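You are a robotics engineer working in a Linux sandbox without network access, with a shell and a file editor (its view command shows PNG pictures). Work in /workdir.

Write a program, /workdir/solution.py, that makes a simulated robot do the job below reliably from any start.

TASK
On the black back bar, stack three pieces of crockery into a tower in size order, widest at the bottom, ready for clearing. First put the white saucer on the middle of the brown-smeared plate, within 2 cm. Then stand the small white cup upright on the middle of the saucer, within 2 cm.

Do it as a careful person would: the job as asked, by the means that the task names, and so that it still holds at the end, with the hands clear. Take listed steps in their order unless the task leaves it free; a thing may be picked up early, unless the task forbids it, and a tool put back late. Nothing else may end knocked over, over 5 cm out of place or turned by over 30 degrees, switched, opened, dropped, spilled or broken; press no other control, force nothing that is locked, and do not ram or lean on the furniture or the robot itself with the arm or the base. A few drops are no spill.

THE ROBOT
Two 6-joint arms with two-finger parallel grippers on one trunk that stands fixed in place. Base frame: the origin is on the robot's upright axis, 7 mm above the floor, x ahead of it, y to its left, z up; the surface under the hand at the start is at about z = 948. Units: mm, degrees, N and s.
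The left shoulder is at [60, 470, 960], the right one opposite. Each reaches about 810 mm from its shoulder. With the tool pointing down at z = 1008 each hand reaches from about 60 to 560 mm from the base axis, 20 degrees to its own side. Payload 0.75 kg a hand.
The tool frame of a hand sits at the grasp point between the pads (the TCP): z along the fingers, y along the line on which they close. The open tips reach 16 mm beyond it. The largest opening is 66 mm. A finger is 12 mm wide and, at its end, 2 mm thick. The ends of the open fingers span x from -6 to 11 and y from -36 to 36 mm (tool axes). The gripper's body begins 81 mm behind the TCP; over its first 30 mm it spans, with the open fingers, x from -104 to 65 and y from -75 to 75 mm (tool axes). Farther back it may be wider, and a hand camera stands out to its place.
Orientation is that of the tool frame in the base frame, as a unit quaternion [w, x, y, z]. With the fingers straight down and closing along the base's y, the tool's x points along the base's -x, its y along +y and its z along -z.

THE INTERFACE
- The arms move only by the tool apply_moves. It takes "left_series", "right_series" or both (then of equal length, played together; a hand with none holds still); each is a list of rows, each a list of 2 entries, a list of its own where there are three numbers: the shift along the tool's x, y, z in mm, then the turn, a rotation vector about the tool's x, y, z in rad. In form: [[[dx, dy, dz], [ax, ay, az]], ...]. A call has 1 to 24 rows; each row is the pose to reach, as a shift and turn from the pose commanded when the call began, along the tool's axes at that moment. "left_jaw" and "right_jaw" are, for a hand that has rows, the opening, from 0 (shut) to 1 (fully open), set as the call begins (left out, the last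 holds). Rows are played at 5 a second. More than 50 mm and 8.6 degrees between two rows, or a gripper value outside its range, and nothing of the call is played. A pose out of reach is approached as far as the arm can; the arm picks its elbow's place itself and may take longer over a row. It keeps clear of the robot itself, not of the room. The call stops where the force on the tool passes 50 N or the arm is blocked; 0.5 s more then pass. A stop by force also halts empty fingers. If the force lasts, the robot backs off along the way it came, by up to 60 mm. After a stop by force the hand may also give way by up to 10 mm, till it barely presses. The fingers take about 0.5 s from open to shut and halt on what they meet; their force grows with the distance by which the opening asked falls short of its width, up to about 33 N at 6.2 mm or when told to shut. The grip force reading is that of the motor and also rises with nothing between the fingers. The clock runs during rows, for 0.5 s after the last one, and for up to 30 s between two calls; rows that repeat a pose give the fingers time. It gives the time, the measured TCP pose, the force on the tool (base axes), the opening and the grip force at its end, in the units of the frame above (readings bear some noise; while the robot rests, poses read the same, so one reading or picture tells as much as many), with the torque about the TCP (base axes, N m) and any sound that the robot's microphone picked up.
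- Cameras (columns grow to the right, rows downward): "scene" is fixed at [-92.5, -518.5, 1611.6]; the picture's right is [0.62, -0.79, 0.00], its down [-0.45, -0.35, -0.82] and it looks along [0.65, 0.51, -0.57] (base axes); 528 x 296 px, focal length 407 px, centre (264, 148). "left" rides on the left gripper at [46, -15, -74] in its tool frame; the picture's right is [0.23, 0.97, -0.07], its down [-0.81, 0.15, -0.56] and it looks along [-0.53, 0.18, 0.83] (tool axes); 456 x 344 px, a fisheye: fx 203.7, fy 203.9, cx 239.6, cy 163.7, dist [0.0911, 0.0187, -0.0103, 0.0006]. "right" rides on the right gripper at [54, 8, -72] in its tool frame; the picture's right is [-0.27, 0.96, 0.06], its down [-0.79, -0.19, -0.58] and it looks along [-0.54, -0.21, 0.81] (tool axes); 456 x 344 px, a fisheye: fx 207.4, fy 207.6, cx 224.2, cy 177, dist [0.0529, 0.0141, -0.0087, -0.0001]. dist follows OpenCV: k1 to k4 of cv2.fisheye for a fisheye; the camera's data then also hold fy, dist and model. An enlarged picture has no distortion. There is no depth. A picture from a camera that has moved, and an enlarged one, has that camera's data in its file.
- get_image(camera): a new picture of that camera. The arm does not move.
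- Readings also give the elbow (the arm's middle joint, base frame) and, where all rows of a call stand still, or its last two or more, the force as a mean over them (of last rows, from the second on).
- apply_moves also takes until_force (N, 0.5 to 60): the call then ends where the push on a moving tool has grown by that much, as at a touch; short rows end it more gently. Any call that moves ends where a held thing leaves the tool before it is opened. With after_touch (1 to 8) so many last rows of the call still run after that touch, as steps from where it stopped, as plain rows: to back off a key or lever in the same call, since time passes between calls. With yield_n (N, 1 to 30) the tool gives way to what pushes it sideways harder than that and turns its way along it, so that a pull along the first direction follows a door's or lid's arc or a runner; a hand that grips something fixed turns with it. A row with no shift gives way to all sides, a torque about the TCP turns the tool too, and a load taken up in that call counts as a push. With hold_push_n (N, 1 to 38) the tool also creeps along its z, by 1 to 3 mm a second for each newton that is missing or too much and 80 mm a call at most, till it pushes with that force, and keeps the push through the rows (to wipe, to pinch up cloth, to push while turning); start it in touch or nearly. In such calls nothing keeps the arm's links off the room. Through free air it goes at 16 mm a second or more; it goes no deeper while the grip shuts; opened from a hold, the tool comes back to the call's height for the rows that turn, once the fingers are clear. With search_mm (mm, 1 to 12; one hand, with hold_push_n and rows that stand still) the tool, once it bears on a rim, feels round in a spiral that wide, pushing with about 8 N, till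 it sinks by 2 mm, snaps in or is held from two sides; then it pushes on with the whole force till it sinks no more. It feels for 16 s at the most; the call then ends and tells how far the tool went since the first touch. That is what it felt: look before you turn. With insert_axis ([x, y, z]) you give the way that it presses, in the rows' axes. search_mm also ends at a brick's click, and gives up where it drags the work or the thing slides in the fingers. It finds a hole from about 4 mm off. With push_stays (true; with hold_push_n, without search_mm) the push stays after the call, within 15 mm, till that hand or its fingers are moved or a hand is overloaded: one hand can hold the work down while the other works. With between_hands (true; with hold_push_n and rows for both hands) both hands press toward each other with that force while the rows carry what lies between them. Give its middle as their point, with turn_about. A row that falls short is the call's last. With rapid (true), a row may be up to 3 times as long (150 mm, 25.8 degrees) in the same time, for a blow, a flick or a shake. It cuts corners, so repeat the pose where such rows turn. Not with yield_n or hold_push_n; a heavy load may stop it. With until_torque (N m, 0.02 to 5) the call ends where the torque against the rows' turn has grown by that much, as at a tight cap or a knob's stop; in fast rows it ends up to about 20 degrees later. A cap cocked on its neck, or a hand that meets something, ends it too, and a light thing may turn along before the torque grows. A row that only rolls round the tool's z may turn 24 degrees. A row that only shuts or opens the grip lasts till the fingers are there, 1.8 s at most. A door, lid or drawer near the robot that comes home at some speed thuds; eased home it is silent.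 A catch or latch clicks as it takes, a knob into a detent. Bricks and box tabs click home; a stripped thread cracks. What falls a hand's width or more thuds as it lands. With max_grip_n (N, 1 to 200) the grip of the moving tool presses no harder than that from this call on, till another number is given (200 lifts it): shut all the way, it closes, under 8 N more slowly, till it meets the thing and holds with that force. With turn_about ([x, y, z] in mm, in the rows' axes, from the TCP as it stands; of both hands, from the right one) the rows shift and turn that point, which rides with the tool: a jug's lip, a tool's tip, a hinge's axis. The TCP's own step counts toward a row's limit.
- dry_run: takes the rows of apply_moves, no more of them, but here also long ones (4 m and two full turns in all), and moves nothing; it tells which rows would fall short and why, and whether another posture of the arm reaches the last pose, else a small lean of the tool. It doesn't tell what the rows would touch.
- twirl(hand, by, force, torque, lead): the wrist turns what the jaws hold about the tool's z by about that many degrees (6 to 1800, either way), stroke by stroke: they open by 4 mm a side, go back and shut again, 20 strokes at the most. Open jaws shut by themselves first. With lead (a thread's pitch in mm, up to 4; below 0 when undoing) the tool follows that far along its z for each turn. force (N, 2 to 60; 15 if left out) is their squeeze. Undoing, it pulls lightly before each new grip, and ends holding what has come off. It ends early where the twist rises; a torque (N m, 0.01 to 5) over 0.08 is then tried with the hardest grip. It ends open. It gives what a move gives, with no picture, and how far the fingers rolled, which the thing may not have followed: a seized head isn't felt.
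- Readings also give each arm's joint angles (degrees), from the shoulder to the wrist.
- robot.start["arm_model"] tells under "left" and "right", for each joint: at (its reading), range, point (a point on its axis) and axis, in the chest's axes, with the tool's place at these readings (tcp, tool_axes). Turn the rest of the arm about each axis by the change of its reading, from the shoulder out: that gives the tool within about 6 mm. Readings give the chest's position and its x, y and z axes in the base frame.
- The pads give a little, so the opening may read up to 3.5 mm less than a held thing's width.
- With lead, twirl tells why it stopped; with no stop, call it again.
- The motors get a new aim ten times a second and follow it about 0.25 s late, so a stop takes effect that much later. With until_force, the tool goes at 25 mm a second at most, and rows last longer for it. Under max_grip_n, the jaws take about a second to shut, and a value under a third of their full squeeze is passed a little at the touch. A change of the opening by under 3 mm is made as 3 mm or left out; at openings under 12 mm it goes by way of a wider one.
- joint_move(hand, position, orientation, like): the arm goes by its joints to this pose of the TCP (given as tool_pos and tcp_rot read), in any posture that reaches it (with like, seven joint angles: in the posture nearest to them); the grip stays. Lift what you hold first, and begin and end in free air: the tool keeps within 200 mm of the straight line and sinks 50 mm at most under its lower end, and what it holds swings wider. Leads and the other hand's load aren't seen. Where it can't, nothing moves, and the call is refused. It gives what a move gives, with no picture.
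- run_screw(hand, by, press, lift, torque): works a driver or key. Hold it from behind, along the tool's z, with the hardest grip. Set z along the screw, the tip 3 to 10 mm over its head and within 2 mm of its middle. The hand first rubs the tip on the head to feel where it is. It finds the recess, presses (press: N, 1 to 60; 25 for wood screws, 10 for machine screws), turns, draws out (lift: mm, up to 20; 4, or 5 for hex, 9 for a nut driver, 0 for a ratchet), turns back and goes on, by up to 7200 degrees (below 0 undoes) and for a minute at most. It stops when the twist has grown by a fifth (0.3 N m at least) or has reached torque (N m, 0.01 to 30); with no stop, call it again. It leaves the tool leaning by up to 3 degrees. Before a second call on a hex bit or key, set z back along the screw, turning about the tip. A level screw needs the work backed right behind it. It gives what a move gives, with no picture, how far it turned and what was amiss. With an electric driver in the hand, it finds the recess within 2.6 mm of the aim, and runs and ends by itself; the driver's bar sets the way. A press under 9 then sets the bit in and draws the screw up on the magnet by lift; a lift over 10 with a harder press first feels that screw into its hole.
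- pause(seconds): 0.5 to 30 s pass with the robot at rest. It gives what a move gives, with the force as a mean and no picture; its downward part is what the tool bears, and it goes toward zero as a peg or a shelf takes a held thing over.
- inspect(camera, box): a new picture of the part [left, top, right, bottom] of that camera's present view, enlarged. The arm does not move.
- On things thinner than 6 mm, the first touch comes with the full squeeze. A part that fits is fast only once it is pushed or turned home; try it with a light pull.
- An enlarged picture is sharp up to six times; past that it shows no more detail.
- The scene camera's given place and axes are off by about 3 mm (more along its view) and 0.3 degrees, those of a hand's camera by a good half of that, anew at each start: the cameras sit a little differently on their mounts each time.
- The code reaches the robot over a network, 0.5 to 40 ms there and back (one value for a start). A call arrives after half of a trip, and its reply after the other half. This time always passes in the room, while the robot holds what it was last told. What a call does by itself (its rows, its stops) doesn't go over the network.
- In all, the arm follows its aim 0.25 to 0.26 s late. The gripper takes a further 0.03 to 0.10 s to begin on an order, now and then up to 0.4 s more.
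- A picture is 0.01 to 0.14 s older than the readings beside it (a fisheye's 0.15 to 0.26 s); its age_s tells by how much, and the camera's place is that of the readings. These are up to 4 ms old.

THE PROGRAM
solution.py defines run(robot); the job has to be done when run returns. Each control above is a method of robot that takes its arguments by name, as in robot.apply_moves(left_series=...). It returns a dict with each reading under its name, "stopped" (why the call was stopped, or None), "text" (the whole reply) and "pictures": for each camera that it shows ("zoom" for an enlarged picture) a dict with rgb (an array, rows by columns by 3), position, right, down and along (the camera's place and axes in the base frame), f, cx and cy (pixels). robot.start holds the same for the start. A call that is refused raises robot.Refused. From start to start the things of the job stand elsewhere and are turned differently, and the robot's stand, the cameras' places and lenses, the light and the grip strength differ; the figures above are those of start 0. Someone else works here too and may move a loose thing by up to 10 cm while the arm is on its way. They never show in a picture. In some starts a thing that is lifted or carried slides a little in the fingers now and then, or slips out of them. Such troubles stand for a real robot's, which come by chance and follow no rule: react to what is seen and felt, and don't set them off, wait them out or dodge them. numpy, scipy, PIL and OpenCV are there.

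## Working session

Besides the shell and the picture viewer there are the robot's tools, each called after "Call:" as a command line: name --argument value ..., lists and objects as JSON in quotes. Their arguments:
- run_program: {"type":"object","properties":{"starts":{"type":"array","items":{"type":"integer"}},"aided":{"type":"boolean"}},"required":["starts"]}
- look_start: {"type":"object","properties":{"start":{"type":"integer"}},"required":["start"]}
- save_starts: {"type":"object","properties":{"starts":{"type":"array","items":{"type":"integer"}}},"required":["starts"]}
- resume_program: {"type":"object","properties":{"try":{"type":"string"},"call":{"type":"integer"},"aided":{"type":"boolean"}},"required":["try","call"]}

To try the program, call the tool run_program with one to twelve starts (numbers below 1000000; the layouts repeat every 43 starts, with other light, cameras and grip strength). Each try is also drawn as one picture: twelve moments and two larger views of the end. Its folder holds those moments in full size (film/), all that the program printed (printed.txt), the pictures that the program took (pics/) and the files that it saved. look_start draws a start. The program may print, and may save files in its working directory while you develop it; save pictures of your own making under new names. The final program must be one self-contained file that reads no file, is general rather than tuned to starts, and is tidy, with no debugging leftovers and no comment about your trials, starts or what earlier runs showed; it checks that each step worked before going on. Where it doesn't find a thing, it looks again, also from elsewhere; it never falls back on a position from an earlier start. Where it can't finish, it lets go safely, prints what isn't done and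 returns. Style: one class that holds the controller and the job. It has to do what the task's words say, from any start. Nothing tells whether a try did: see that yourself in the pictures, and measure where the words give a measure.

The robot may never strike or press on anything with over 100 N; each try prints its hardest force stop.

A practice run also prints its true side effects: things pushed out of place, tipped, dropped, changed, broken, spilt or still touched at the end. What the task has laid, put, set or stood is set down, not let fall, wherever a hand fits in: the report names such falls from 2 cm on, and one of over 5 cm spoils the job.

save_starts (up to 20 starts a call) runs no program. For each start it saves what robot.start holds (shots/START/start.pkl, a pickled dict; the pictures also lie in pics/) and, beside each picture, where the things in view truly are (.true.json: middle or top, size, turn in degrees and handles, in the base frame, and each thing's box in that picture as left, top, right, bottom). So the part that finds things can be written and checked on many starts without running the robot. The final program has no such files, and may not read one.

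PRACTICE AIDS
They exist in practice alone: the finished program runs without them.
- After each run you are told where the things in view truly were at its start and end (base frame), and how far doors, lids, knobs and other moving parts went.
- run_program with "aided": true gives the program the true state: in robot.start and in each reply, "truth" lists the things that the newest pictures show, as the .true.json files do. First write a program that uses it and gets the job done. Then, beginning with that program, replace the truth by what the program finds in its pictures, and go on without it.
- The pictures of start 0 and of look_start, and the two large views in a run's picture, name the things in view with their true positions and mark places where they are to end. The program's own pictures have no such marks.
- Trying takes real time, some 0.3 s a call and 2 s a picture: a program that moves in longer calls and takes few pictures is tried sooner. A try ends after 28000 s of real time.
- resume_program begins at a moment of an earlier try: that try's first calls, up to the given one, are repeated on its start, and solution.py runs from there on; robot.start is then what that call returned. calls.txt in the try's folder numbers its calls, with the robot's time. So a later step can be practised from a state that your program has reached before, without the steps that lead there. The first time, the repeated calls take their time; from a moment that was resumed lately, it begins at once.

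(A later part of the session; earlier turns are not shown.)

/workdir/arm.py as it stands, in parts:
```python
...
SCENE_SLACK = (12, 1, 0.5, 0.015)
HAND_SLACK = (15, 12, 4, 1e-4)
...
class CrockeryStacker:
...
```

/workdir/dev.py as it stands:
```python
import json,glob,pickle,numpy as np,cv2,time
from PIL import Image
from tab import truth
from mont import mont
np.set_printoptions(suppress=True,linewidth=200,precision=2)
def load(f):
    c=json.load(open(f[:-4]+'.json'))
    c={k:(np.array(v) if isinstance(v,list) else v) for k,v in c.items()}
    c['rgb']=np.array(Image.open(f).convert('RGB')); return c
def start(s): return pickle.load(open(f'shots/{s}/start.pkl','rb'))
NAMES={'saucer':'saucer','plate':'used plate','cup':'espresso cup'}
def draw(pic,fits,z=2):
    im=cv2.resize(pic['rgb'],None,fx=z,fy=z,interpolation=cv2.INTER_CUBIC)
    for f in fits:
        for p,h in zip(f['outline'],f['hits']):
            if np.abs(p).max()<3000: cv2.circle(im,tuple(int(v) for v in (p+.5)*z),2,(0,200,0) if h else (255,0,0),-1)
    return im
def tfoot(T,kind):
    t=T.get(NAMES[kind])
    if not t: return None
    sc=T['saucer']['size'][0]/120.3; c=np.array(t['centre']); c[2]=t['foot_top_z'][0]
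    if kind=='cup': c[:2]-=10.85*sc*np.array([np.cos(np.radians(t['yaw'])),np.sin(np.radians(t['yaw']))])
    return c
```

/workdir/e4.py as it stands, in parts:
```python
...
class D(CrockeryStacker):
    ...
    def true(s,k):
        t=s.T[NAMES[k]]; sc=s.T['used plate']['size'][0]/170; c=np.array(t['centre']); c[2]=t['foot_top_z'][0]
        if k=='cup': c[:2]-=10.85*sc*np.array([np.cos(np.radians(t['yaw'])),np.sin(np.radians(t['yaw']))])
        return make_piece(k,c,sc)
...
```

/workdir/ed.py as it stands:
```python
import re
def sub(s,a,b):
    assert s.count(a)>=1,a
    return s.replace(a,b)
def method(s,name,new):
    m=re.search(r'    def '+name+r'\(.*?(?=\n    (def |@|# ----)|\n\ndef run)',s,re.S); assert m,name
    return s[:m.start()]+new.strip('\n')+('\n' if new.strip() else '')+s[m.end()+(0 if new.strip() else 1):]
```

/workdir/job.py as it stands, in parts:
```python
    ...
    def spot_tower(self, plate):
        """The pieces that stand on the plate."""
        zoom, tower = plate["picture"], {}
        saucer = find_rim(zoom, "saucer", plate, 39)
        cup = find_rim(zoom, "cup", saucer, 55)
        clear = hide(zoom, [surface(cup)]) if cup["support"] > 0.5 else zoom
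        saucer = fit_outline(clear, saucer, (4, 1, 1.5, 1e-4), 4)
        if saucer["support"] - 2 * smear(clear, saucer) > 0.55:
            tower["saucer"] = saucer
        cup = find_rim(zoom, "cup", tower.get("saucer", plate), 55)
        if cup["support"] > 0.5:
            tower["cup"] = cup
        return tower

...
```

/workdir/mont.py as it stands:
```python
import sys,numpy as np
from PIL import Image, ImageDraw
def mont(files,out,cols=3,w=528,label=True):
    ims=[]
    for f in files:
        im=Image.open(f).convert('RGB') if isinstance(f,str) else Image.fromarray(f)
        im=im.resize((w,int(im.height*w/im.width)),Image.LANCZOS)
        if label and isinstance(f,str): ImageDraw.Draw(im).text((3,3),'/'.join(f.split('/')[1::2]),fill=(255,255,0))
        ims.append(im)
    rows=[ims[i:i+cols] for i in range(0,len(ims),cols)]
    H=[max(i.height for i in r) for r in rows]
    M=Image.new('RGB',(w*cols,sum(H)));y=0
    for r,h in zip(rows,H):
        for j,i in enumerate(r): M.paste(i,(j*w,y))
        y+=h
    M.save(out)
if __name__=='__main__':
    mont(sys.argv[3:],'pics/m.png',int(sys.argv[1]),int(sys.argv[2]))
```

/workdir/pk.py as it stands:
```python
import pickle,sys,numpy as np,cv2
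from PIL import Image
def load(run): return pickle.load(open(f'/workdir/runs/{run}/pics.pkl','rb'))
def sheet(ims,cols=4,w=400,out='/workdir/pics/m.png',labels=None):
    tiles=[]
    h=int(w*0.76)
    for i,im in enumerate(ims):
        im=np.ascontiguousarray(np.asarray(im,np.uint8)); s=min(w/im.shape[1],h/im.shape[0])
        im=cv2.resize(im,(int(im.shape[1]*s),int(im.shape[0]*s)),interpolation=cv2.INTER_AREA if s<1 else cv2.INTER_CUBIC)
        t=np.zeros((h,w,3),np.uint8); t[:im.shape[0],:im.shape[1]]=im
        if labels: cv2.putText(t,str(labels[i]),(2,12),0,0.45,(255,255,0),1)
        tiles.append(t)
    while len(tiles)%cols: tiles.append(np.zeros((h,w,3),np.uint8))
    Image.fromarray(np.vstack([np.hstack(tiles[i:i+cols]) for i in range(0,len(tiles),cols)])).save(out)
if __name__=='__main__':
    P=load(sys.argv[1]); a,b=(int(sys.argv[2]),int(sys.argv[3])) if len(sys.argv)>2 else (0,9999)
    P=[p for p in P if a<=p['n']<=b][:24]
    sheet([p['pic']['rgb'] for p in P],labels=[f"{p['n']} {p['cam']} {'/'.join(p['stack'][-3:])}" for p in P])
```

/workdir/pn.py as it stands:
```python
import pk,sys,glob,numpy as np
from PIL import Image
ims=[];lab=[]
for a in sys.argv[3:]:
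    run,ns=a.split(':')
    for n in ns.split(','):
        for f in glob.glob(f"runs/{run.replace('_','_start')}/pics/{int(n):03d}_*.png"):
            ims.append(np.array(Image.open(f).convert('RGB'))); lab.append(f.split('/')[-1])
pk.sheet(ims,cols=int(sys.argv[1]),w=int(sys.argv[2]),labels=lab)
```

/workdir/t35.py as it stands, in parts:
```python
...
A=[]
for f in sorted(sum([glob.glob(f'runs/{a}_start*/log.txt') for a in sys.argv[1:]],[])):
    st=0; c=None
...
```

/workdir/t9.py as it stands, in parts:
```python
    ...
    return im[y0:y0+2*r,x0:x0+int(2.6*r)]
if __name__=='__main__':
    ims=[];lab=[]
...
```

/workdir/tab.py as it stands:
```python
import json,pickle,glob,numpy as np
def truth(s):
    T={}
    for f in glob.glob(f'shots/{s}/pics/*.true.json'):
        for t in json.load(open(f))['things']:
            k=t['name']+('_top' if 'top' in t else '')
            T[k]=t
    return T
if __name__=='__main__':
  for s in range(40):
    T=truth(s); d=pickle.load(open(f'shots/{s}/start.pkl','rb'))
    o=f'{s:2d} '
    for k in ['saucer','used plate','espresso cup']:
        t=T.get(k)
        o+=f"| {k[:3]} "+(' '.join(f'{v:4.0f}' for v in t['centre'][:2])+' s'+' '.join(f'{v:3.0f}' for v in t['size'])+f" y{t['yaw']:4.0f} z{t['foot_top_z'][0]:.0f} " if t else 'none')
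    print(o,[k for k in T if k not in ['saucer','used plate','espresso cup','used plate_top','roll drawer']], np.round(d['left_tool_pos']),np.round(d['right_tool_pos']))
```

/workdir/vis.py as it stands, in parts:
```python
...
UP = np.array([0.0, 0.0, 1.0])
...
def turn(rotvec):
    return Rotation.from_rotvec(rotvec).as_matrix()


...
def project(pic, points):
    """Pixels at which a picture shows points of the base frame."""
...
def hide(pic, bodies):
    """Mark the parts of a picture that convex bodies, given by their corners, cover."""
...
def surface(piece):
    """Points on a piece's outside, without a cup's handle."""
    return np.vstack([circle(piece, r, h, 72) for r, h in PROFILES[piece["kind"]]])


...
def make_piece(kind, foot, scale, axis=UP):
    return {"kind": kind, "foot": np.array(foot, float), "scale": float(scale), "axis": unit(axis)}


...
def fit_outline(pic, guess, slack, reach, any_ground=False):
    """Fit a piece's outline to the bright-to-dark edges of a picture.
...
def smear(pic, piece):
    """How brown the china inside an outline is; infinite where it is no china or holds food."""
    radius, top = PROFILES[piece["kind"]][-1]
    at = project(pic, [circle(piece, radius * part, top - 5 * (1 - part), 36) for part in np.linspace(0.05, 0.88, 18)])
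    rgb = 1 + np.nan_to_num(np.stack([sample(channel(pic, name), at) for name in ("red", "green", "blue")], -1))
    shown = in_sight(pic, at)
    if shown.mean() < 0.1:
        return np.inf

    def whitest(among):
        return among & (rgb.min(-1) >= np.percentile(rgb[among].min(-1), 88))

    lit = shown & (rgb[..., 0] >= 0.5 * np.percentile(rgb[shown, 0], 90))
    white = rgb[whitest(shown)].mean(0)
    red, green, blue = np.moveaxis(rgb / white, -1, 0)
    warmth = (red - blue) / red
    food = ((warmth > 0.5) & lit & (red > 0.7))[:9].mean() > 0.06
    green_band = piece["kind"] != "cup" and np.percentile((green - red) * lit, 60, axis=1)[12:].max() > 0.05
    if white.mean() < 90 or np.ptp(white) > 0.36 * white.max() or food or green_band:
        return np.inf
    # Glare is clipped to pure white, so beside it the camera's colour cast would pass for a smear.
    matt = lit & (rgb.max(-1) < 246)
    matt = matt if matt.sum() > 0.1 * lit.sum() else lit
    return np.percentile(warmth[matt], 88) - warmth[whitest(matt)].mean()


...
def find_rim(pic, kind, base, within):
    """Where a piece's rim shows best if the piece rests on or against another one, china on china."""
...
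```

View /workdir/runs/033_start8609/film.png

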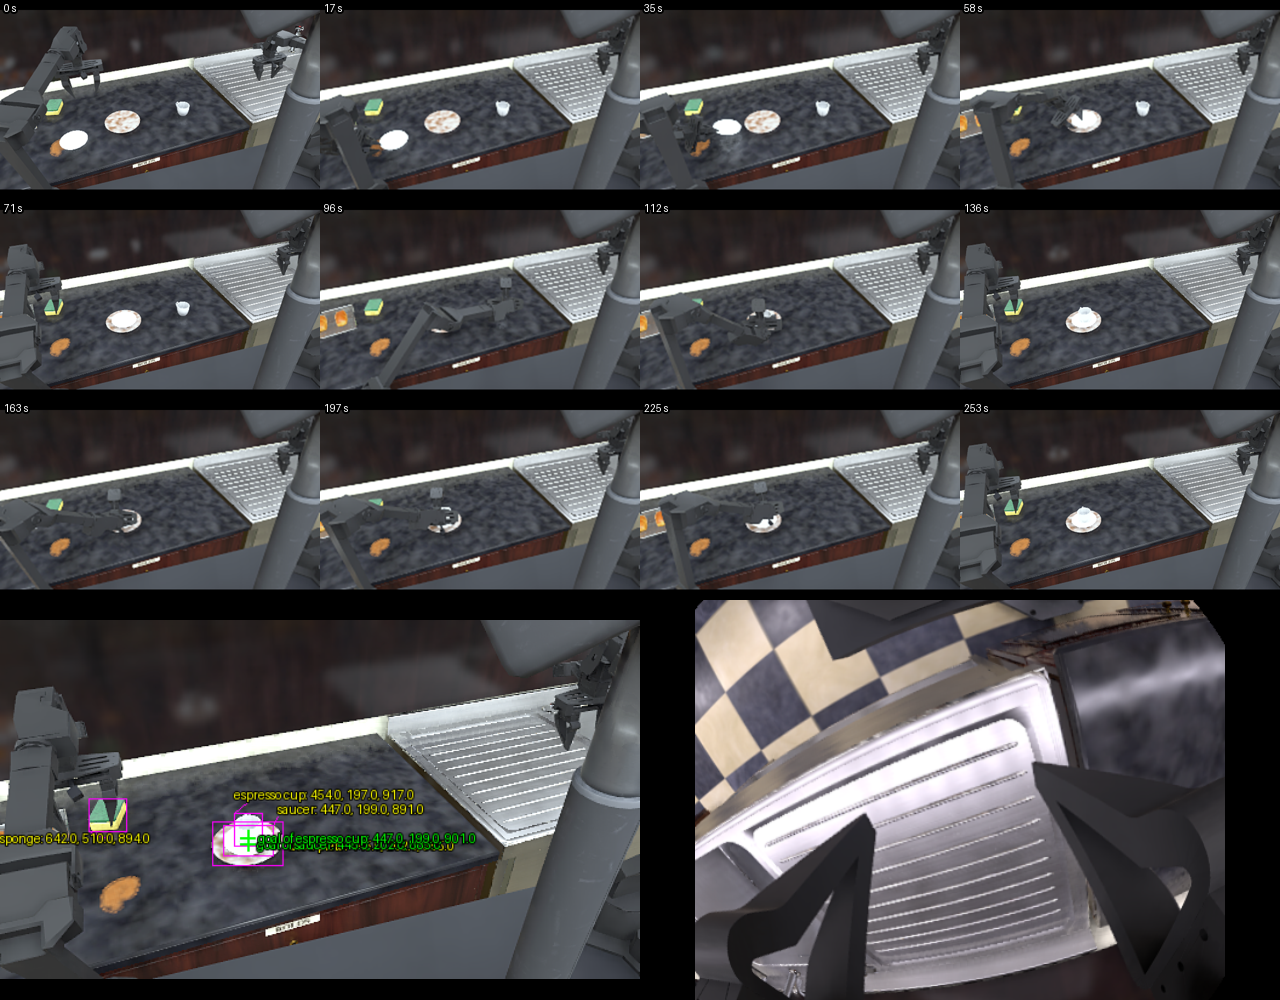

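```bash
cd /workdir && python3 pn.py 4 400 033_8609:77,143,144,145,190,191,204,249
```

```text
(no output)
```

View /workdir/pics/m.png

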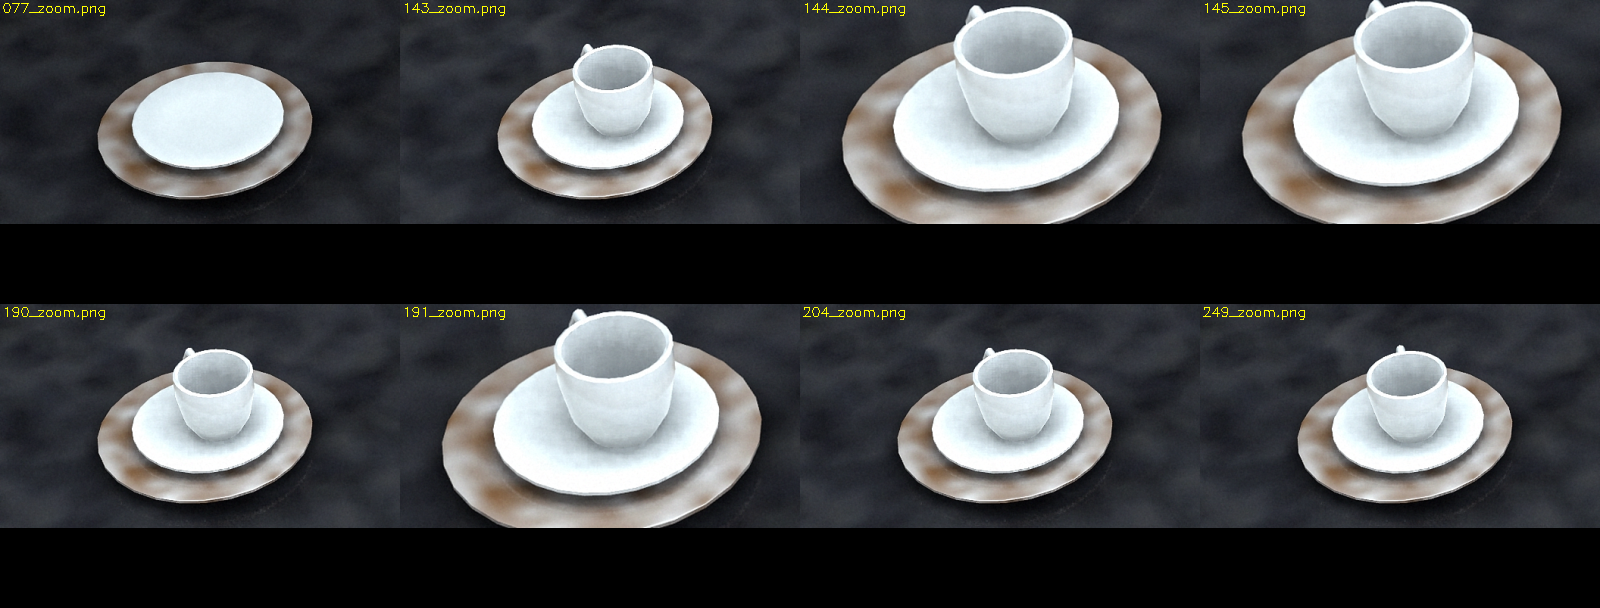

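```bash
cd /workdir && ls runs/033_start8609; cat > t40.py <<'E'
from dev import *
import re,ast
exec(open('vis.py').read()+open('arm.py').read()+open('job.py').read())
class R: pass
r=R(); r.start=start(9); c=CrockeryStacker(r)
T=truth(9); c.scale=T['saucer']['size'][0]/120.3
for n in (143,190,204,249):
    z=load(f'runs/033_start8609/pics/{n}_zoom.png')
    p=fit_outline(z,make_piece('plate',[445,202,878],c.scale),SCENE_SLACK,12); p=fit_outline(z,p,SCENE_SLACK,8)
    t=c.spot_tower(dict(p,picture=z)); print(n,p['scale'],t['saucer']['foot']-p['foot'],t['cup']['foot']-t['saucer']['foot'],t['cup']['support'])
A=[]
for f in sorted(sum([glob.glob(f'runs/{a}_start*/log.txt') for a in ('026','027','032')],[])):
    for l in open(f):
        if 'SURVEY' in l:
            tw=ast.literal_eval(l[l.rindex('{'):]); h=l.split()[7]
            if len(tw)==2 and h!='None':
                d=turn(-UP*np.radians(float(h)))@(np.array(tw['cup'])-tw['saucer']); A.append(d[:2]); break
A=np.array(A); print(len(A),A.mean(0),A.std(0)); print(np.sort(A[:,0]).round(0)); print(np.sort(A[:,1]).round(0))
E
python3 t40.py
```

```text
calls.txt
film
film.png
pics
printed.txt
solution.pyTraceback (most recent call last):
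  File "/workdir/t40.py", line 10, in <module>
    t=c.spot_tower(dict(p,picture=z)); print(n,p['scale'],t['saucer']['foot']-p['foot'],t['cup']['foot']-t['saucer']['foot'],t['cup']['support'])
                                                          ~^^^^^^^^^^
KeyError: 'saucer'
```

```bash
cd /workdir && sed -i "s/t=c.spot_tower(dict(p,picture=z)); print(n.*/t=c.spot_tower(dict(p,picture=z)); print(n,p['scale'],p['foot'],p['support'],{k:(v['foot']-p['foot'],round(v['support'],2)) for k,v in t.items()}); s=find_rim(z,'saucer',p,39); cu=find_rim(z,'cup',s,55); cl=hide(z,[surface(cu)]); s2=fit_outline(cl,s,(4,1,1.5,1e-4),4); print('   ',s['foot']-p['foot'],s['support'],cu['foot']-s['foot'],cu['support'],s2['support'],smear(cl,s2))/" t40.py && python3 t40.py
```

```text
143 0.9333596796371257 [445.73 201.78 878.06] 0.8194444444444444 {'cup': (array([  9.08, -12.79,   7.51]), np.float32(1.0))}
    [ 2.13 -2.07  6.53] 0.81210595 [-2.59 -8.13  6.59] 1.0 1.0 inf
190 0.933159892902349 [445.75 201.77 878.06] 0.8055555555555556 {'cup': (array([  8.78, -12.79,   7.48]), np.float32(1.0))}
    [ 2.13 -1.37  6.53] 0.8043793 [-3.18 -9.88  6.76] 1.0 1.0 inf
204 0.9332273512978311 [445.72 201.76 878.06] 0.8194444444444444 {'cup': (array([  8.78, -12.8 ,   7.48]), np.float32(1.0))}
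    [ 1.43 -2.77  6.54] 0.81033087 [-1.72 -8.13  6.58] 1.0 1.0 inf
249 0.9330497968749046 [445.77 201.77 878.06] 0.8194444444444444 {'cup': (array([ 8.19, -5.51,  6.6 ]), np.float32(1.0))}
    [ 1.43 -4.17  6.55] 0.79769725 [-1.43 -0.55  6.54] 0.9974033 1.0 inf
35 [-2.33  0.03] [1.68 2.28]
[-6. -5. -5. -4. -4. -4. -4. -4. -4. -3. -3. -3. -3. -3. -3. -3. -2. -2. -2. -2. -2. -2. -2. -2. -1. -1. -1. -1. -1. -1. -1. -0.  0.  1.  1.]
[-7. -4. -3. -3. -2. -2. -2. -2. -1. -1. -1. -1. -1. -1. -1. -1.  0.  0.  0.  0.  1.  1.  1.  1.  1.  1.  2.  2.  2.  2.  3.  3.  3.  3.  5.]
```

```bash
cd /workdir && cat > t41.py <<'E'
from dev import *
src=open('vis.py').read().replace("    if white.mean() < 90 or","    DBG.update(white=white,food=food,green=np.percentile((green - red) * lit, 60, axis=1)[12:].max(),shown=shown.mean(),foodv=((warmth > 0.5) & lit & (red > 0.7))[:9].mean())\n    if white.mean() < 90 or")
DBG={}
exec(src+open('arm.py').read()+open('job.py').read())
if __name__=='__main__':
  T=truth(9); sc=T['saucer']['size'][0]/120.3
  for n in (77,143,190,249):
    z=load(f'runs/033_start8609/pics/{n:03d}_zoom.png')
    p=fit_outline(z,make_piece('plate',[445,202,878],sc),SCENE_SLACK,12); p=fit_outline(z,p,SCENE_SLACK,8)
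    s=find_rim(z,'saucer',p,39); cu=find_rim(z,'cup',s,55); cl=hide(z,[surface(cu)]) if cu['support']>.5 else z; s2=fit_outline(cl,s,(4,1,1.5,1e-4),4); print(n,smear(cl,s2),DBG)
E
python3 t41.py; grep -l "smear" t*.py; cat t22.py | head -40
```

```text
77 -0.0038287574 {'white': array([235.16, 249.89, 254.88], dtype=float32), 'food': np.False_, 'green': np.float32(0.005593121), 'shown': np.float64(1.0), 'foodv': np.float64(0.0)}
143 inf {'white': array([254.7 , 255.28, 255.4 ], dtype=float32), 'food': np.False_, 'green': np.float32(0.052113354), 'shown': np.float64(0.3549382716049383), 'foodv': np.float64(0.0)}
190 inf {'white': array([254.77, 255.38, 255.31], dtype=float32), 'food': np.False_, 'green': np.float32(0.053120255), 'shown': np.float64(0.3533950617283951), 'foodv': np.float64(0.0)}
249 inf {'white': array([254.75, 255.34, 255.37], dtype=float32), 'food': np.False_, 'green': np.float32(0.054906845), 'shown': np.float64(0.33487654320987653), 'foodv': np.float64(0.0)}
t23.py
t40.py
t41.py
t8.py
from t9 import *
import glob,pickle
N={'saucer':'saucer','plate':'used plate','cup':'espresso cup'}
out=[]
for d in sorted(glob.glob('runs/0[01]*_start*/pics.pkl')):
    seen=set()
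    for p in pk.load(d[5:-9]):
        if p['cam']!='scene' or len(p['T'])<3: continue
        pic=dict(p['pic'])
        for k in ('position','right','down','along'): pic[k]=np.array(pic[k],float)
        sc=p['T']['saucer']['size'][0]/120.3
        for kind,name in N.items():
            t=p['T'][name]; c=np.array(t['centre'],float)
            if t['tilt']>2: continue
            if kind=='cup': y=np.radians(t['yaw']); c[:2]-=10.5*sc*np.array([np.cos(y),np.sin(y)])
            on=[k for k,n in N.items() if k!=kind and np.linalg.norm((np.array(p['T'][n]['centre'])-c)[:2])<100]
            if on and kind!='plate': continue
            g=make_piece(kind,[c[0],c[1],t['foot_top_z'][0]],sc); u=project(pic,c); H,W=pic['rgb'].shape[:2]
            if p['zoom'] and (abs(u[0]-W/2)>W/4 or abs(u[1]-H/2)>H/3): continue
            key=(kind,p['zoom'],len(on))
            if key in seen: continue
            f=fit_outline(pic,g,SCENE_SLACK,10)
            if f['support']<0.5: continue
            seen.add(key); out.append((d[5:-9].replace('start',''),p['n'],key,{k:v for k,v in pic.items() if k not in ('white','bright','red','green','blue')},make_piece(kind,f['foot'],f['scale'],f['axis'])))
pickle.dump(out,open('zooms.pkl','wb')); print(len(out))
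```

```bash
cd /workdir && cat t23.py; echo ------; cat t8.py; ls runs/*/pics.pkl | wc -l
```

```text
from t9 import *
import pickle
def smear2(pic, piece,LIM=246):
    radius, top = PROFILES[piece["kind"]][-1]
    at = project(pic, [circle(piece, radius * part, top - 5 * (1 - part), 36) for part in np.linspace(0.05, 0.88, 18)])
    rgb = 1 + np.nan_to_num(np.stack([sample(channel(pic, name), at) for name in ("red", "green", "blue")], -1))
    shown = in_sight(pic, at)
    lit = shown & (rgb[..., 0] >= 0.5 * np.percentile(rgb[shown, 0], 90))
    ok=lit&(rgb.max(-1)<LIM)
    fr=ok.sum()/lit.sum()
    if fr>0.1: lit=ok
    white = rgb[lit & (rgb.min(-1) >= np.percentile(rgb[lit].min(-1), 88))].mean(0)
    red, green, blue = np.moveaxis(rgb / white, -1, 0)
    warmth = (red - blue) / red
    return np.percentile(warmth[lit], 88),fr,rgb.max()
R={}
for run,n,key,pic,f in pickle.load(open('zooms.pkl','rb')):
    R.setdefault(key,[]).append((run,n,smear(pic,f),*smear2(pic,f)))
for key in sorted(R):
    v=np.array([r[2:] for r in R[key]]); print(key,len(v))
    for i,nm in enumerate(('old','new','unsat')):
        o=np.argsort(v[:,i]); print('   ',nm,v[o[:4],i],np.median(v[:,i]).round(2),v[o[-4:],i],R[key][o[0]][:2],R[key][o[-1]][:2])
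------
from dev import *
exec(open('vis.py').read()+open('arm.py').read()+open('job.py').read())
import pk,sys,os
R=[]
for run in sorted(sum([glob.glob('runs/'+a+'*') for a in sys.argv[1:]],[])):
    run=os.path.basename(run); last=None
    for p in pk.load(run):
        if p['cam']!='scene' or not p['zoom'] or len(p['T'])<3: continue
        T=p['T']; pic=p['pic']; k=T['used plate']['size'][0]/170
        pl=fit_outline(pic,make_piece('plate',tfoot(T,'plate'),k),(12,1,.5,.015),15)
        if pl['support']<0.55: continue
        key=[T[n]['centre'] for n in T]
        if key==last: continue
        last=key
        s=find_rim(pic,'saucer',pl,39); c=find_rim(pic,'cup',s,55); clear=hide(pic,[surface(c)]) if c['support']>.5 else pic
        s=fit_outline(clear,s,(4,1,1.5,1e-4),4)
        on=[np.linalg.norm((tfoot(T,x)-tfoot(T,'plate'))[:2])<40 for x in ('saucer','cup')]
        R.append((*on,s['support']-2*smear(clear,s),c['support'],run,p['n']))
for a,b in ((0,0),(1,0),(1,1)):
    x=np.sort([r[2] for r in R if r[:2]==(a,b)]); y=np.sort([r[3] for r in R if r[:2]==(a,b)])
    print(a,b,len(x),'saucer',x[[0,1,2,-3,-2,-1]],'cup',y[[0,1,2,-3,-2,-1]])
131
```

```bash
cd /workdir && cat > t42.py <<'E'
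# collect fitted pieces from all recorded scene zooms of surveys (labels from the program's own survey lines)
from dev import *
import pk,ast,re,sys,os
exec(open('vis.py').read()+open('arm.py').read()+open('job.py').read())
out=[]
for d in sorted(sum([glob.glob(f'runs/{a}*_start*/pics.pkl') for a in sys.argv[2:]],[])):
    run=d[5:-9]; S=[]
    for l in open(d[:-8]+'log.txt'):
        if 'SURVEY level' in l:
            try:
                w,t=[ast.literal_eval(x) for x in re.findall(r'\{[^}]*\}',l)]; S.append((int(l.split()[0]),float(l.split()[5]),w,t))
            except Exception: pass
    seen=set()
    for p in pk.load(run):
        if p['cam']!='scene' or not p['zoom']: continue
        s=next((s for s in S if s[0]>=p['n']),None)
        if not s: continue
        pic={k:(np.array(v,float) if isinstance(v,list) else v) for k,v in p['pic'].items()}
        H,W=pic['rgb'].shape[:2]
        for kind,foot in s[2].items():
            key=(kind,kind in s[3],len(s[3]) if kind!='cup' else 0)
            if key in seen or (kind=='cup' and kind in s[3]): continue
            g=make_piece(kind,foot,s[1]); u=project(pic,surface(g))
            if (u<-3).any() or (u>[W+3,H+3]).any(): continue
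            q=hide(pic,[surface(make_piece('cup',s[2]['cup'],s[1]))]) if kind=='saucer' and 'cup' in s[3] else pic
            f=fit_outline(q,g,(4,1,1.5,1e-4) if kind in s[3] else SCENE_SLACK,4)
            if f['support']<.5: continue
            seen.add(key); out.append((run,p['n'],key,{k:v for k,v in q.items() if k not in ('white','bright','red','green','blue')},f))
pickle.dump(out,open(sys.argv[1],'wb')); print(len(out))
E
(python3 t42.py z1.pkl 01 & python3 t42.py z2.pkl 02 03; wait)
cat > t43.py <<'E'
from t41 import *
R={}
for run,n,key,pic,f in pickle.load(open('z1.pkl','rb'))+pickle.load(open('z2.pkl','rb')):
    s=smear(pic,f); w=DBG['white']
    R.setdefault(key,[]).append((run,n,s,w.mean(),np.ptp(w)/w.max(),DBG['foodv'],DBG['green'],f['support']))
for key in sorted(R):
    v=np.array([r[2:] for r in R[key]]); print(key,len(v))
    for i,nm in enumerate(('smear','white','cast','food','green','support')):
        o=np.argsort(v[:,i]); print('   ',nm,v[o[:3],i].round(3).tolist(),np.median(v[:,i]).round(2),v[o[-3:],i].round(3).tolist())
E
python3 t43.py
```

```text
281
465
('cup', False, 0) 111
    smear [-0.01, -0.009, -0.004] 0.02 [0.055, 0.057, 0.061]
    white [136.631, 159.287, 162.307] 208.97 [247.298, 247.343, 250.866]
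    cast [0.009, 0.009, 0.009] 0.05 [0.19, 0.19, 0.19]
    food [0.0, 0.0, 0.0] 0.0 [0.0, 0.0, 0.0]
    green [-0.0, 0.0, 0.0] 0.01 [0.039, 0.039, 0.041]
    support [0.639, 0.639, 0.667] 0.9 [0.972, 0.986, 0.986]
('plate', False, 0) 108
    smear [0.102, 0.112, 0.114] 0.21 [0.259, 0.259, 0.259]
    white [147.569, 164.46, 172.664] 201.84 [251.216, 255.645, 255.91]
    cast [0.0, 0.0, 0.004] 0.1 [0.206, 0.217, 0.241]
    food [0.0, 0.0, 0.0] 0.0 [0.0, 0.0, 0.003]
    green [-0.075, -0.067, -0.066] -0.03 [-0.0, 0.0, 0.0]
    support [0.528, 0.528, 0.708] 1.0 [1.0, 1.0, 1.0]
('plate', False, 1) 110
    smear [0.051, 0.051, 0.063] 0.12 [0.25, 0.252, 0.291]
    white [173.829, 194.875, 202.643] 235.42 [255.848, 255.924, 255.944]
    cast [0.0, 0.0, 0.0] 0.05 [0.142, 0.142, 0.16]
    food [0.0, 0.0, 0.0] 0.0 [0.0, 0.0, 0.0]
    green [-0.051, -0.041, -0.029] 0.0 [0.022, 0.028, 0.03]
    support [0.569, 0.569, 0.722] 0.99 [1.0, 1.0, 1.0]
('plate', False, 2) 99
    smear [0.055, 0.056, 0.056] 0.12 [0.164, 0.171, 0.172]
    white [181.564, 198.721, 210.962] 242.71 [255.625, 255.64, 255.782]
    cast [0.0, 0.0, 0.0] 0.04 [0.113, 0.137, 0.173]
    food [0.0, 0.0, 0.0] 0.0 [0.0, 0.0, 0.0]
    green [-0.068, -0.056, -0.025] 0.0 [0.015, 0.018, 0.019]
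    support [0.569, 0.583, 0.736] 0.89 [1.0, 1.0, 1.0]
('saucer', False, 0) 108
    smear [-0.007, -0.003, -0.001] 0.01 [0.03, 0.042, 0.124]
    white [172.671, 175.884, 177.546] 226.62 [255.598, 255.765, 255.947]
    cast [0.0, 0.0, 0.0] 0.06 [0.144, 0.145, 0.186]
    food [0.0, 0.0, 0.0] 0.0 [0.0, 0.0, 0.0]
    green [-0.057, -0.057, -0.036] -0.0 [0.006, 0.007, 0.025]
    support [0.639, 0.639, 0.694] 0.99 [1.0, 1.0, 1.0]
('saucer', False, 1) 1
    smear [0.03] 0.03 [0.03]
    white [255.669] 255.67 [255.669]
    cast [0.001] 0.0 [0.001]
    food [0.0] 0.0 [0.0]
    green [-0.001] -0.0 [-0.001]
    support [1.0] 1.0 [1.0]
('saucer', True, 1) 110
    smear [-0.014, -0.006, -0.004] 0.01 [0.115, 0.115, 0.129]
    white [173.434, 193.714, 201.259] 235.69 [255.885, 255.946, 255.964]
    cast [0.0, 0.0, 0.0] 0.05 [0.141, 0.142, 0.162]
    food [0.0, 0.0, 0.0] 0.0 [0.0, 0.0, 0.0]
    green [-0.069, -0.04, -0.033] 0.0 [0.022, 0.033, 0.037]
    support [0.597, 0.694, 0.722] 1.0 [1.0, 1.0, 1.0]
('saucer', True, 2) 99
    smear [-0.007, -0.005, -0.005] 0.02 [0.076, 0.077, inf]
    white [184.984, 203.286, 209.634] 244.71 [255.844, 255.852, 255.942]
    cast [0.0, 0.0, 0.0] 0.04 [0.12, 0.146, 0.168]
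    food [0.0, 0.0, 0.0] 0.0 [0.0, 0.0, 0.0]
    green [-0.001, 0.0, 0.0] 0.0 [0.021, 0.04, 0.053]
    support [0.691, 0.75, 0.759] 0.96 [1.0, 1.0, 1.0]
```

```bash
cd /workdir && cp vis.py vis_v5.py && python3 - <<'E'
from ed import *
s=open('vis.py').read()
s=sub(s,'''    food = ((warmth > 0.5) & lit & (red > 0.7))[:9].mean() > 0.06
    green_band = piece["kind"] != "cup" and np.percentile((green - red) * lit, 60, axis=1)[12:].max() > 0.05
    if white.mean() < 90 or np.ptp(white) > 0.36 * white.max() or food or green_band:
        return np.inf
    # Glare is clipped to pure white, so beside it the camera's colour cast would pass for a smear.
    matt = lit & (rgb.max(-1) < 246)
    matt = matt if matt.sum() > 0.1 * lit.sum() else lit
''','''    # Glare is clipped to pure white, so beside it the camera's colour cast would pass for a smear or a band.
    matt = lit & (rgb.max(-1) < 246)
    matt = matt if matt.sum() > 0.1 * lit.sum() else lit
    greenness = green - red - max(0.0, (green - red)[whitest(matt)].mean())
    green_band = piece["kind"] != "cup" and np.percentile(greenness * lit, 60, axis=1)[12:].max() > 0.05
    food = ((warmth > 0.5) & lit & (red > 0.7))[:9].mean() > 0.06
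    if white.mean() < 90 or np.ptp(white) > 0.36 * white.max() or food or green_band:
        return np.inf
''')
open('vis.py','w').write(s)
E
sed -i 's/green=np.percentile((green - red) \* lit/old=np.percentile((green - red) * lit, 60, axis=1)[12:].max(),green=np.percentile(greenness * lit/' t41.py; python3 t43.py | grep -E "^\(|green|smear"
cat > t44.py <<'E'
from t41 import *
import pk
for s in range(40):
    for cam in ('scene','left','right'):
        f=f'shots/{s}/pics/000_{cam}'
        try: T={t['name']:t for t in json.load(open(f+'.true.json'))['things']}
        except Exception: continue
        if 'pie plate' in T:
            t=T['pie plate']; pic=load(f+'.png'); sc=truth(s)['saucer']['size'][0]/120.3
            for kind in ('plate','saucer'):
                p=fit_outline(pic,make_piece(kind,[*t['centre'][:2],t['foot_top_z'][0]],sc),SCENE_SLACK if cam=='scene' else HAND_SLACK,20)
                if p['support']>.4: print(s,cam,kind,round(t['size'][0]/sc),round(p['support'],2),smear(pic,p),*[round(float(DBG[k]),2) for k in ('old','green','foodv','shown')])
ims=[]
for run,n,key,pic,f in pickle.load(open('z1.pkl','rb'))+pickle.load(open('z2.pkl','rb')):
    if key[0]=='saucer' and smear(pic,f)>0.07: print(run,n,key,smear(pic,f)); ims.append(pic['rgb'])
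pk.sheet(ims[:12],cols=4,w=300)
E
python3 t44.py
```

```text
('cup', False, 0) 111
    smear [-0.01, -0.009, -0.004] 0.02 [0.055, 0.057, 0.061]
    green [-0.0, 0.0, 0.0] 0.01 [0.039, 0.039, 0.041]
('plate', False, 0) 108
    smear [0.102, 0.112, 0.114] 0.21 [0.259, 0.259, 0.259]
    green [-0.075, -0.067, -0.066] -0.03 [-0.0, 0.0, 0.0]
('plate', False, 1) 110
    smear [0.051, 0.051, 0.063] 0.12 [0.25, 0.252, 0.291]
    green [-0.051, -0.041, -0.029] 0.0 [0.007, 0.008, 0.011]
('plate', False, 2) 99
    smear [0.055, 0.056, 0.056] 0.12 [0.164, 0.171, 0.172]
    green [-0.068, -0.056, -0.025] 0.0 [0.006, 0.007, 0.012]
('saucer', False, 0) 108
    smear [-0.007, -0.003, -0.001] 0.01 [0.03, 0.042, 0.124]
    green [-0.057, -0.057, -0.036] -0.0 [0.004, 0.005, 0.007]
('saucer', False, 1) 1
    smear [0.03] 0.03 [0.03]
    green [-0.001] -0.0 [-0.001]
('saucer', True, 1) 110
    smear [-0.014, -0.006, -0.004] 0.01 [0.115, 0.115, 0.129]
    green [-0.069, -0.04, -0.033] 0.0 [0.008, 0.013, 0.022]
('saucer', True, 2) 99
    smear [-0.007, -0.005, -0.005] 0.02 [0.061, 0.076, 0.077]
    green [-0.001, 0.0, 0.0] 0.0 [0.003, 0.004, 0.007]
16 scene plate 170 1.0 inf 0.12 0.12 0.6 1.0
16 left plate 170 0.51 inf 0.12 0.12 0.09 1.0
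17 left plate 170 1.0 inf 0.17 0.17 0.71 1.0
21 scene plate 170 1.0 inf 0.07 0.07 0.62 1.0
21 left plate 170 1.0 inf 0.22 0.22 0.1 1.0
24 scene plate 169 1.0 inf 0.02 0.02 0.58 1.0
24 left plate 169 1.0 inf 0.24 0.24 0.76 1.0
25 scene plate 170 1.0 inf 0.06 0.06 0.5 1.0
25 left plate 170 0.9 inf 0.27 0.19 0.77 1.0
26 scene plate 170 0.99 inf 0.07 0.07 0.37 1.0
26 left plate 170 0.56 inf 0.08 0.08 0.53 1.0
27 left plate 169 0.5 inf 0.08 0.08 0.16 1.0
32 scene plate 171 0.94 inf 0.03 0.03 0.27 1.0
32 left plate 171 0.89 inf 0.27 0.27 0.78 1.0
33 left plate 170 0.58 inf 0.09 0.03 0.48 1.0
34 scene plate 170 0.43 inf 0.09 0.03 0.48 1.0
34 left plate 170 0.83 inf 0.22 0.22 0.21 1.0
38 left plate 170 0.72 inf 0.12 0.12 0.7 1.0
39 left plate 170 0.51 inf 0.18 0.17 0.3 1.0
011_start11 8 ('saucer', True, 1) 0.12858304
014_start27 82 ('saucer', True, 1) 0.087492526
014_start27 140 ('saucer', True, 2) 0.076663435
014_start30 9 ('saucer', False, 0) 0.12371186
026_start4319 116 ('saucer', True, 2) 0.07614057
035_start8607 5 ('saucer', True, 1) 0.114932895
036_start8607 5 ('saucer', True, 1) 0.114932895
037_start8607 5 ('saucer', True, 1) 0.11485068
038_start8607 5 ('saucer', True, 1) 0.114935465
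```

View /workdir/pics/m.png

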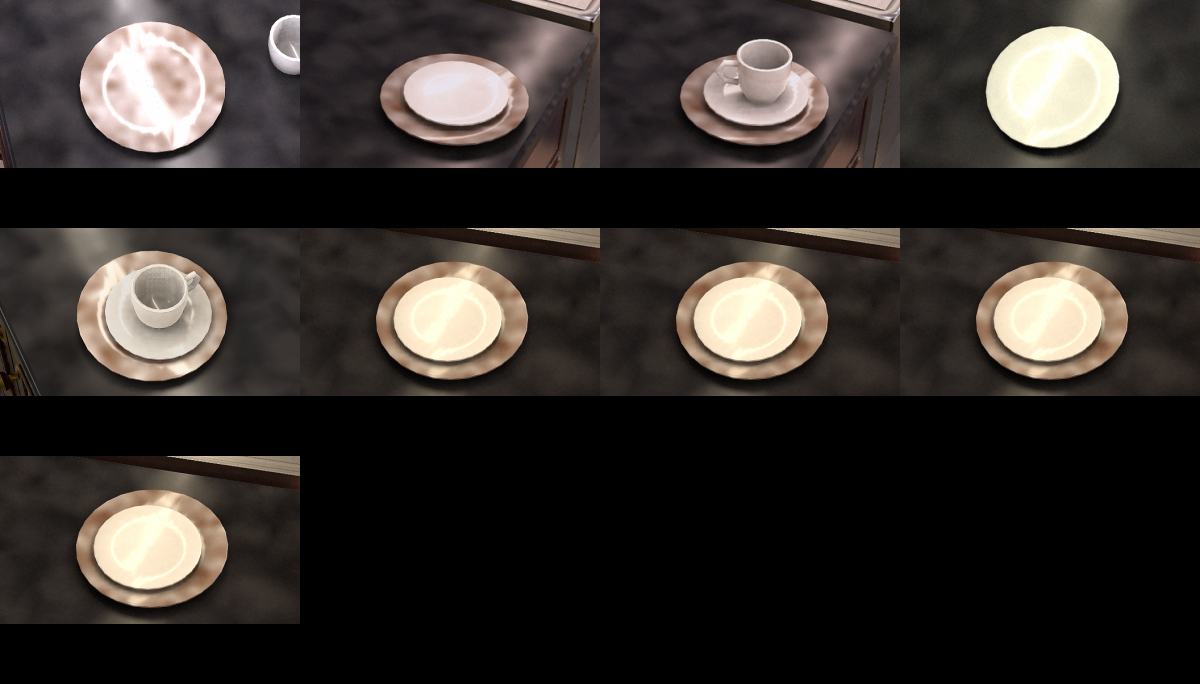

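```bash
cd /workdir && cat > t45.py <<'E'
from dev import *
src=open('vis.py').read().replace("    if white.mean() < 90 or","    DBG.update(rgb=rgb,lit=lit,matt=matt,warmth=warmth)\n    if white.mean() < 90 or")
DBG={}
exec(src+open('arm.py').read()+open('job.py').read())
R={}
for run,n,key,pic,f in pickle.load(open('z1.pkl','rb'))+pickle.load(open('z2.pkl','rb')):
    if key[0]=='cup' or (run=='011_start11' and n==8): continue
    s=smear(pic,f); w=DBG['warmth'][DBG['matt']]; b=DBG['rgb'][DBG['matt']].min(-1)
    def band(lo,hi): return w[(b>=np.percentile(b,lo))&(b<=np.percentile(b,hi))].mean()
    P=lambda q:np.percentile(w,q)
    R.setdefault(key,[]).append((s,P(88)-band(70,85),P(88)-band(60,75),P(88)-band(50,65),P(90)-P(30),P(92)-P(40)))
for key in sorted(R):
    v=np.array(R[key]); print(key,len(v))
    for i,nm in enumerate(('now','70-85','60-75','50-65','90-30','92-40')):
        o=np.sort(v[:,i]); print('   ',nm,[f'{x:.3f}' for x in o[:3]],f'{np.median(o):.3f}',[f'{x:.3f}' for x in o[-6:]])
E
python3 t45.py
```

```text
('plate', False, 0) 108
    now ['0.102', '0.112', '0.114'] 0.207 ['0.256', '0.258', '0.259', '0.259', '0.259', '0.259']
    70-85 ['0.085', '0.090', '0.096'] 0.173 ['0.223', '0.224', '0.227', '0.227', '0.229', '0.229']
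    60-75 ['0.079', '0.080', '0.088'] 0.158 ['0.203', '0.205', '0.206', '0.207', '0.211', '0.211']
    50-65 ['0.069', '0.071', '0.073'] 0.141 ['0.181', '0.182', '0.182', '0.185', '0.189', '0.189']
    90-30 ['0.091', '0.092', '0.095'] 0.176 ['0.225', '0.227', '0.233', '0.233', '0.236', '0.237']
    92-40 ['0.082', '0.087', '0.095'] 0.173 ['0.226', '0.229', '0.229', '0.231', '0.237', '0.237']
('plate', False, 1) 109
    now ['0.051', '0.051', '0.063'] 0.125 ['0.231', '0.236', '0.246', '0.250', '0.252', '0.291']
    70-85 ['0.051', '0.051', '0.061'] 0.120 ['0.195', '0.196', '0.199', '0.232', '0.242', '0.244']
    60-75 ['0.041', '0.051', '0.063'] 0.113 ['0.191', '0.194', '0.194', '0.197', '0.197', '0.242']
    50-65 ['0.037', '0.050', '0.063'] 0.109 ['0.160', '0.165', '0.192', '0.193', '0.193', '0.241']
    90-30 ['0.079', '0.084', '0.094'] 0.135 ['0.202', '0.202', '0.205', '0.239', '0.250', '0.253']
    92-40 ['0.095', '0.097', '0.099'] 0.149 ['0.205', '0.207', '0.207', '0.213', '0.218', '0.268']
('plate', False, 2) 99
    now ['0.055', '0.056', '0.056'] 0.122 ['0.164', '0.164', '0.164', '0.164', '0.171', '0.172']
    70-85 ['0.046', '0.061', '0.061'] 0.109 ['0.150', '0.153', '0.156', '0.158', '0.159', '0.160']
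    60-75 ['0.042', '0.055', '0.061'] 0.104 ['0.142', '0.142', '0.144', '0.151', '0.158', '0.159']
    50-65 ['0.032', '0.050', '0.056'] 0.100 ['0.135', '0.136', '0.146', '0.153', '0.156', '0.158']
    90-30 ['0.073', '0.079', '0.089'] 0.131 ['0.172', '0.172', '0.172', '0.176', '0.177', '0.182']
    92-40 ['0.087', '0.095', '0.107'] 0.146 ['0.187', '0.188', '0.191', '0.195', '0.195', '0.197']
('saucer', False, 0) 108
    now ['-0.007', '-0.003', '-0.001'] 0.006 ['0.025', '0.026', '0.028', '0.030', '0.042', '0.124']
    70-85 ['0.001', '0.001', '0.001'] 0.006 ['0.014', '0.015', '0.016', '0.027', '0.032', '0.092']
    60-75 ['0.001', '0.002', '0.002'] 0.005 ['0.012', '0.012', '0.019', '0.025', '0.027', '0.058']
    50-65 ['0.001', '0.002', '0.002'] 0.005 ['0.011', '0.014', '0.021', '0.023', '0.025', '0.028']
    90-30 ['0.002', '0.003', '0.004'] 0.007 ['0.015', '0.020', '0.027', '0.028', '0.030', '0.068']
    92-40 ['0.002', '0.003', '0.004'] 0.007 ['0.014', '0.018', '0.024', '0.026', '0.027', '0.033']
('saucer', False, 1) 1
    now ['0.030'] 0.030 ['0.030']
    70-85 ['0.030'] 0.030 ['0.030']
    60-75 ['0.029'] 0.029 ['0.029']
    50-65 ['0.026'] 0.026 ['0.026']
    90-30 ['0.031'] 0.031 ['0.031']
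    92-40 ['0.029'] 0.029 ['0.029']
('saucer', True, 1) 109
    now ['-0.014', '-0.006', '-0.004'] 0.007 ['0.047', '0.087', '0.115', '0.115', '0.115', '0.115']
    70-85 ['0.001', '0.001', '0.001'] 0.005 ['0.042', '0.050', '0.095', '0.095', '0.095', '0.095']
    60-75 ['0.001', '0.001', '0.001'] 0.005 ['0.032', '0.040', '0.072', '0.072', '0.072', '0.073']
    50-65 ['0.000', '0.001', '0.001'] 0.005 ['0.038', '0.043', '0.048', '0.048', '0.048', '0.048']
    90-30 ['0.002', '0.002', '0.003'] 0.007 ['0.042', '0.082', '0.082', '0.082', '0.082', '0.083']
    92-40 ['0.002', '0.002', '0.003'] 0.007 ['0.042', '0.054', '0.054', '0.054', '0.054', '0.074']
('saucer', True, 2) 99
    now ['-0.007', '-0.005', '-0.005'] 0.024 ['0.047', '0.050', '0.060', '0.061', '0.076', '0.077']
    70-85 ['0.003', '0.004', '0.004'] 0.020 ['0.035', '0.036', '0.037', '0.037', '0.041', '0.050']
    60-75 ['0.004', '0.004', '0.004'] 0.018 ['0.031', '0.032', '0.032', '0.035', '0.035', '0.038']
    50-65 ['0.003', '0.005', '0.005'] 0.016 ['0.028', '0.029', '0.030', '0.031', '0.032', '0.033']
    90-30 ['0.007', '0.008', '0.009'] 0.023 ['0.041', '0.042', '0.043', '0.044', '0.049', '0.050']
    92-40 ['0.007', '0.007', '0.008'] 0.021 ['0.038', '0.038', '0.038', '0.039', '0.040', '0.047']
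```

```bash
cd /workdir && python3 - <<'E'
from ed import *
s=open('vis.py').read()
s=sub(s,'''    return np.percentile(warmth[matt], 88) - warmth[whitest(matt)].mean()
''','''    return np.ptp(np.percentile(warmth[matt], [40, 92]))
''')
open('vis.py','w').write(s)
E
cat > t46.py <<'E'
from dev import *
exec(open('vis.py').read()+open('arm.py').read()+open('job.py').read())
R={}
for run,n,key,pic,pl in pickle.load(open('z1.pkl','rb'))+pickle.load(open('z2.pkl','rb')):
    if key[0]!='plate' or (run=='011_start11' and n==8): continue
    s=find_rim(pic,'saucer',pl,39); c=find_rim(pic,'cup',s,55); clear=hide(pic,[surface(c)]) if c['support']>.5 else pic
    s2=fit_outline(clear,s,(4,1,1.5,1e-4),4); m=smear(clear,s2)
    R.setdefault(key,[]).append((s2['support']-2*m,s2['support']-3*m,s2['support'],s['support'],c['support'],run))
for key in sorted(R):
    v=np.array([r[:-1] for r in R[key]]); print(key,len(v))
    for i,nm in enumerate(('-2','-3','sup','rim','cup')):
        o=np.argsort(v[:,i]); print('   ',nm,v[o[:5],i],f'{np.median(v[:,i]):.2f}',v[o[-5:],i],R[key][o[0]][-1],R[key][o[-1]][-1])
E
python3 t46.py
```

```text
('plate', False, 0) 108
    -2 [-0.39 -0.29 -0.29 -0.28 -0.28] -0.13 [0.24 0.27 0.3  0.32 0.44] 011_start8 012_start11
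    -3 [-0.64 -0.53 -0.5  -0.5  -0.49] -0.30 [0.15 0.16 0.19 0.22 0.35] 011_start8 012_start11
    sup [0.04 0.11 0.11 0.11 0.11] 0.24 [0.47 0.47 0.5  0.58 0.62] 027_start4323 012_start11
    rim [0.28 0.29 0.29 0.31 0.33] 0.39 [0.66 0.67 0.77 0.79 0.8 ] 032_start4342 015_start37
    cup [-0.08 -0.07 -0.04 -0.04 -0.04] 0.05 [0.13 0.14 0.14 0.14 0.17] 019_start61 015_start2
('plate', False, 1) 109
    -2 [0.28 0.68 0.75 0.76 0.84] 0.97 [0.99 0.99 0.99 0.99 0.99] 015_start37 015_start33
    -3 [0.2  0.68 0.75 0.76 0.83] 0.97 [0.99 0.99 0.99 0.99 0.99] 015_start37 015_start33
    sup [0.46 0.69 0.76 0.78 0.85] 1.00 [1. 1. 1. 1. 1.] 015_start37 038_start8607
    rim [0.76 0.79 0.81 0.88 0.94] 1.00 [1. 1. 1. 1. 1.] 015_start13 038_start8607
    cup [0.03 0.03 0.03 0.03 0.04] 0.10 [0.21 0.22 0.23 0.23 0.25] 019_start62 032_start4333
('plate', False, 2) 99
    -2 [0.67 0.68 0.68 0.71 0.73] 0.93 [0.98 0.98 0.98 0.98 0.99] 012_start11 032_start4341
    -3 [0.63 0.66 0.67 0.69 0.71] 0.91 [0.96 0.97 0.97 0.97 0.98] 012_start11 032_start4341
    sup [0.69 0.73 0.76 0.77 0.78] 0.96 [1. 1. 1. 1. 1.] 019_start48 032_start4333
    rim [0.6  0.64 0.64 0.65 0.67] 0.79 [1. 1. 1. 1. 1.] 019_start48 032_start4341
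    cup [0.61 0.72 0.74 0.74 0.75] 1.00 [1. 1. 1. 1. 1.] 019_start54 032_start4337
```

```bash
cd /workdir && python3 - <<'E'
from ed import *
s=open('job.py').read()
s=sub(s,'''saucer["support"] - 2 * smear(clear, saucer) > 0.55''','''saucer["support"] - 3 * smear(clear, saucer) > 0.48''')
open('job.py','w').write(s)
s=open('vis.py').read()
s=sub(s,'"""How brown the china inside an outline is;','"""How patchily brown the china inside an outline is;')
open('vis.py','w').write(s)
E
cat vis.py arm.py job.py dbg.py > solution.py; python3 -c "import solution"; grep -n "^LONGEST_SPAN\|^ROUNDS" solution.py
```

```text
350:LONGEST_SPAN = 600.0  # shoulder to wrist
360:ROUNDS = 12
```

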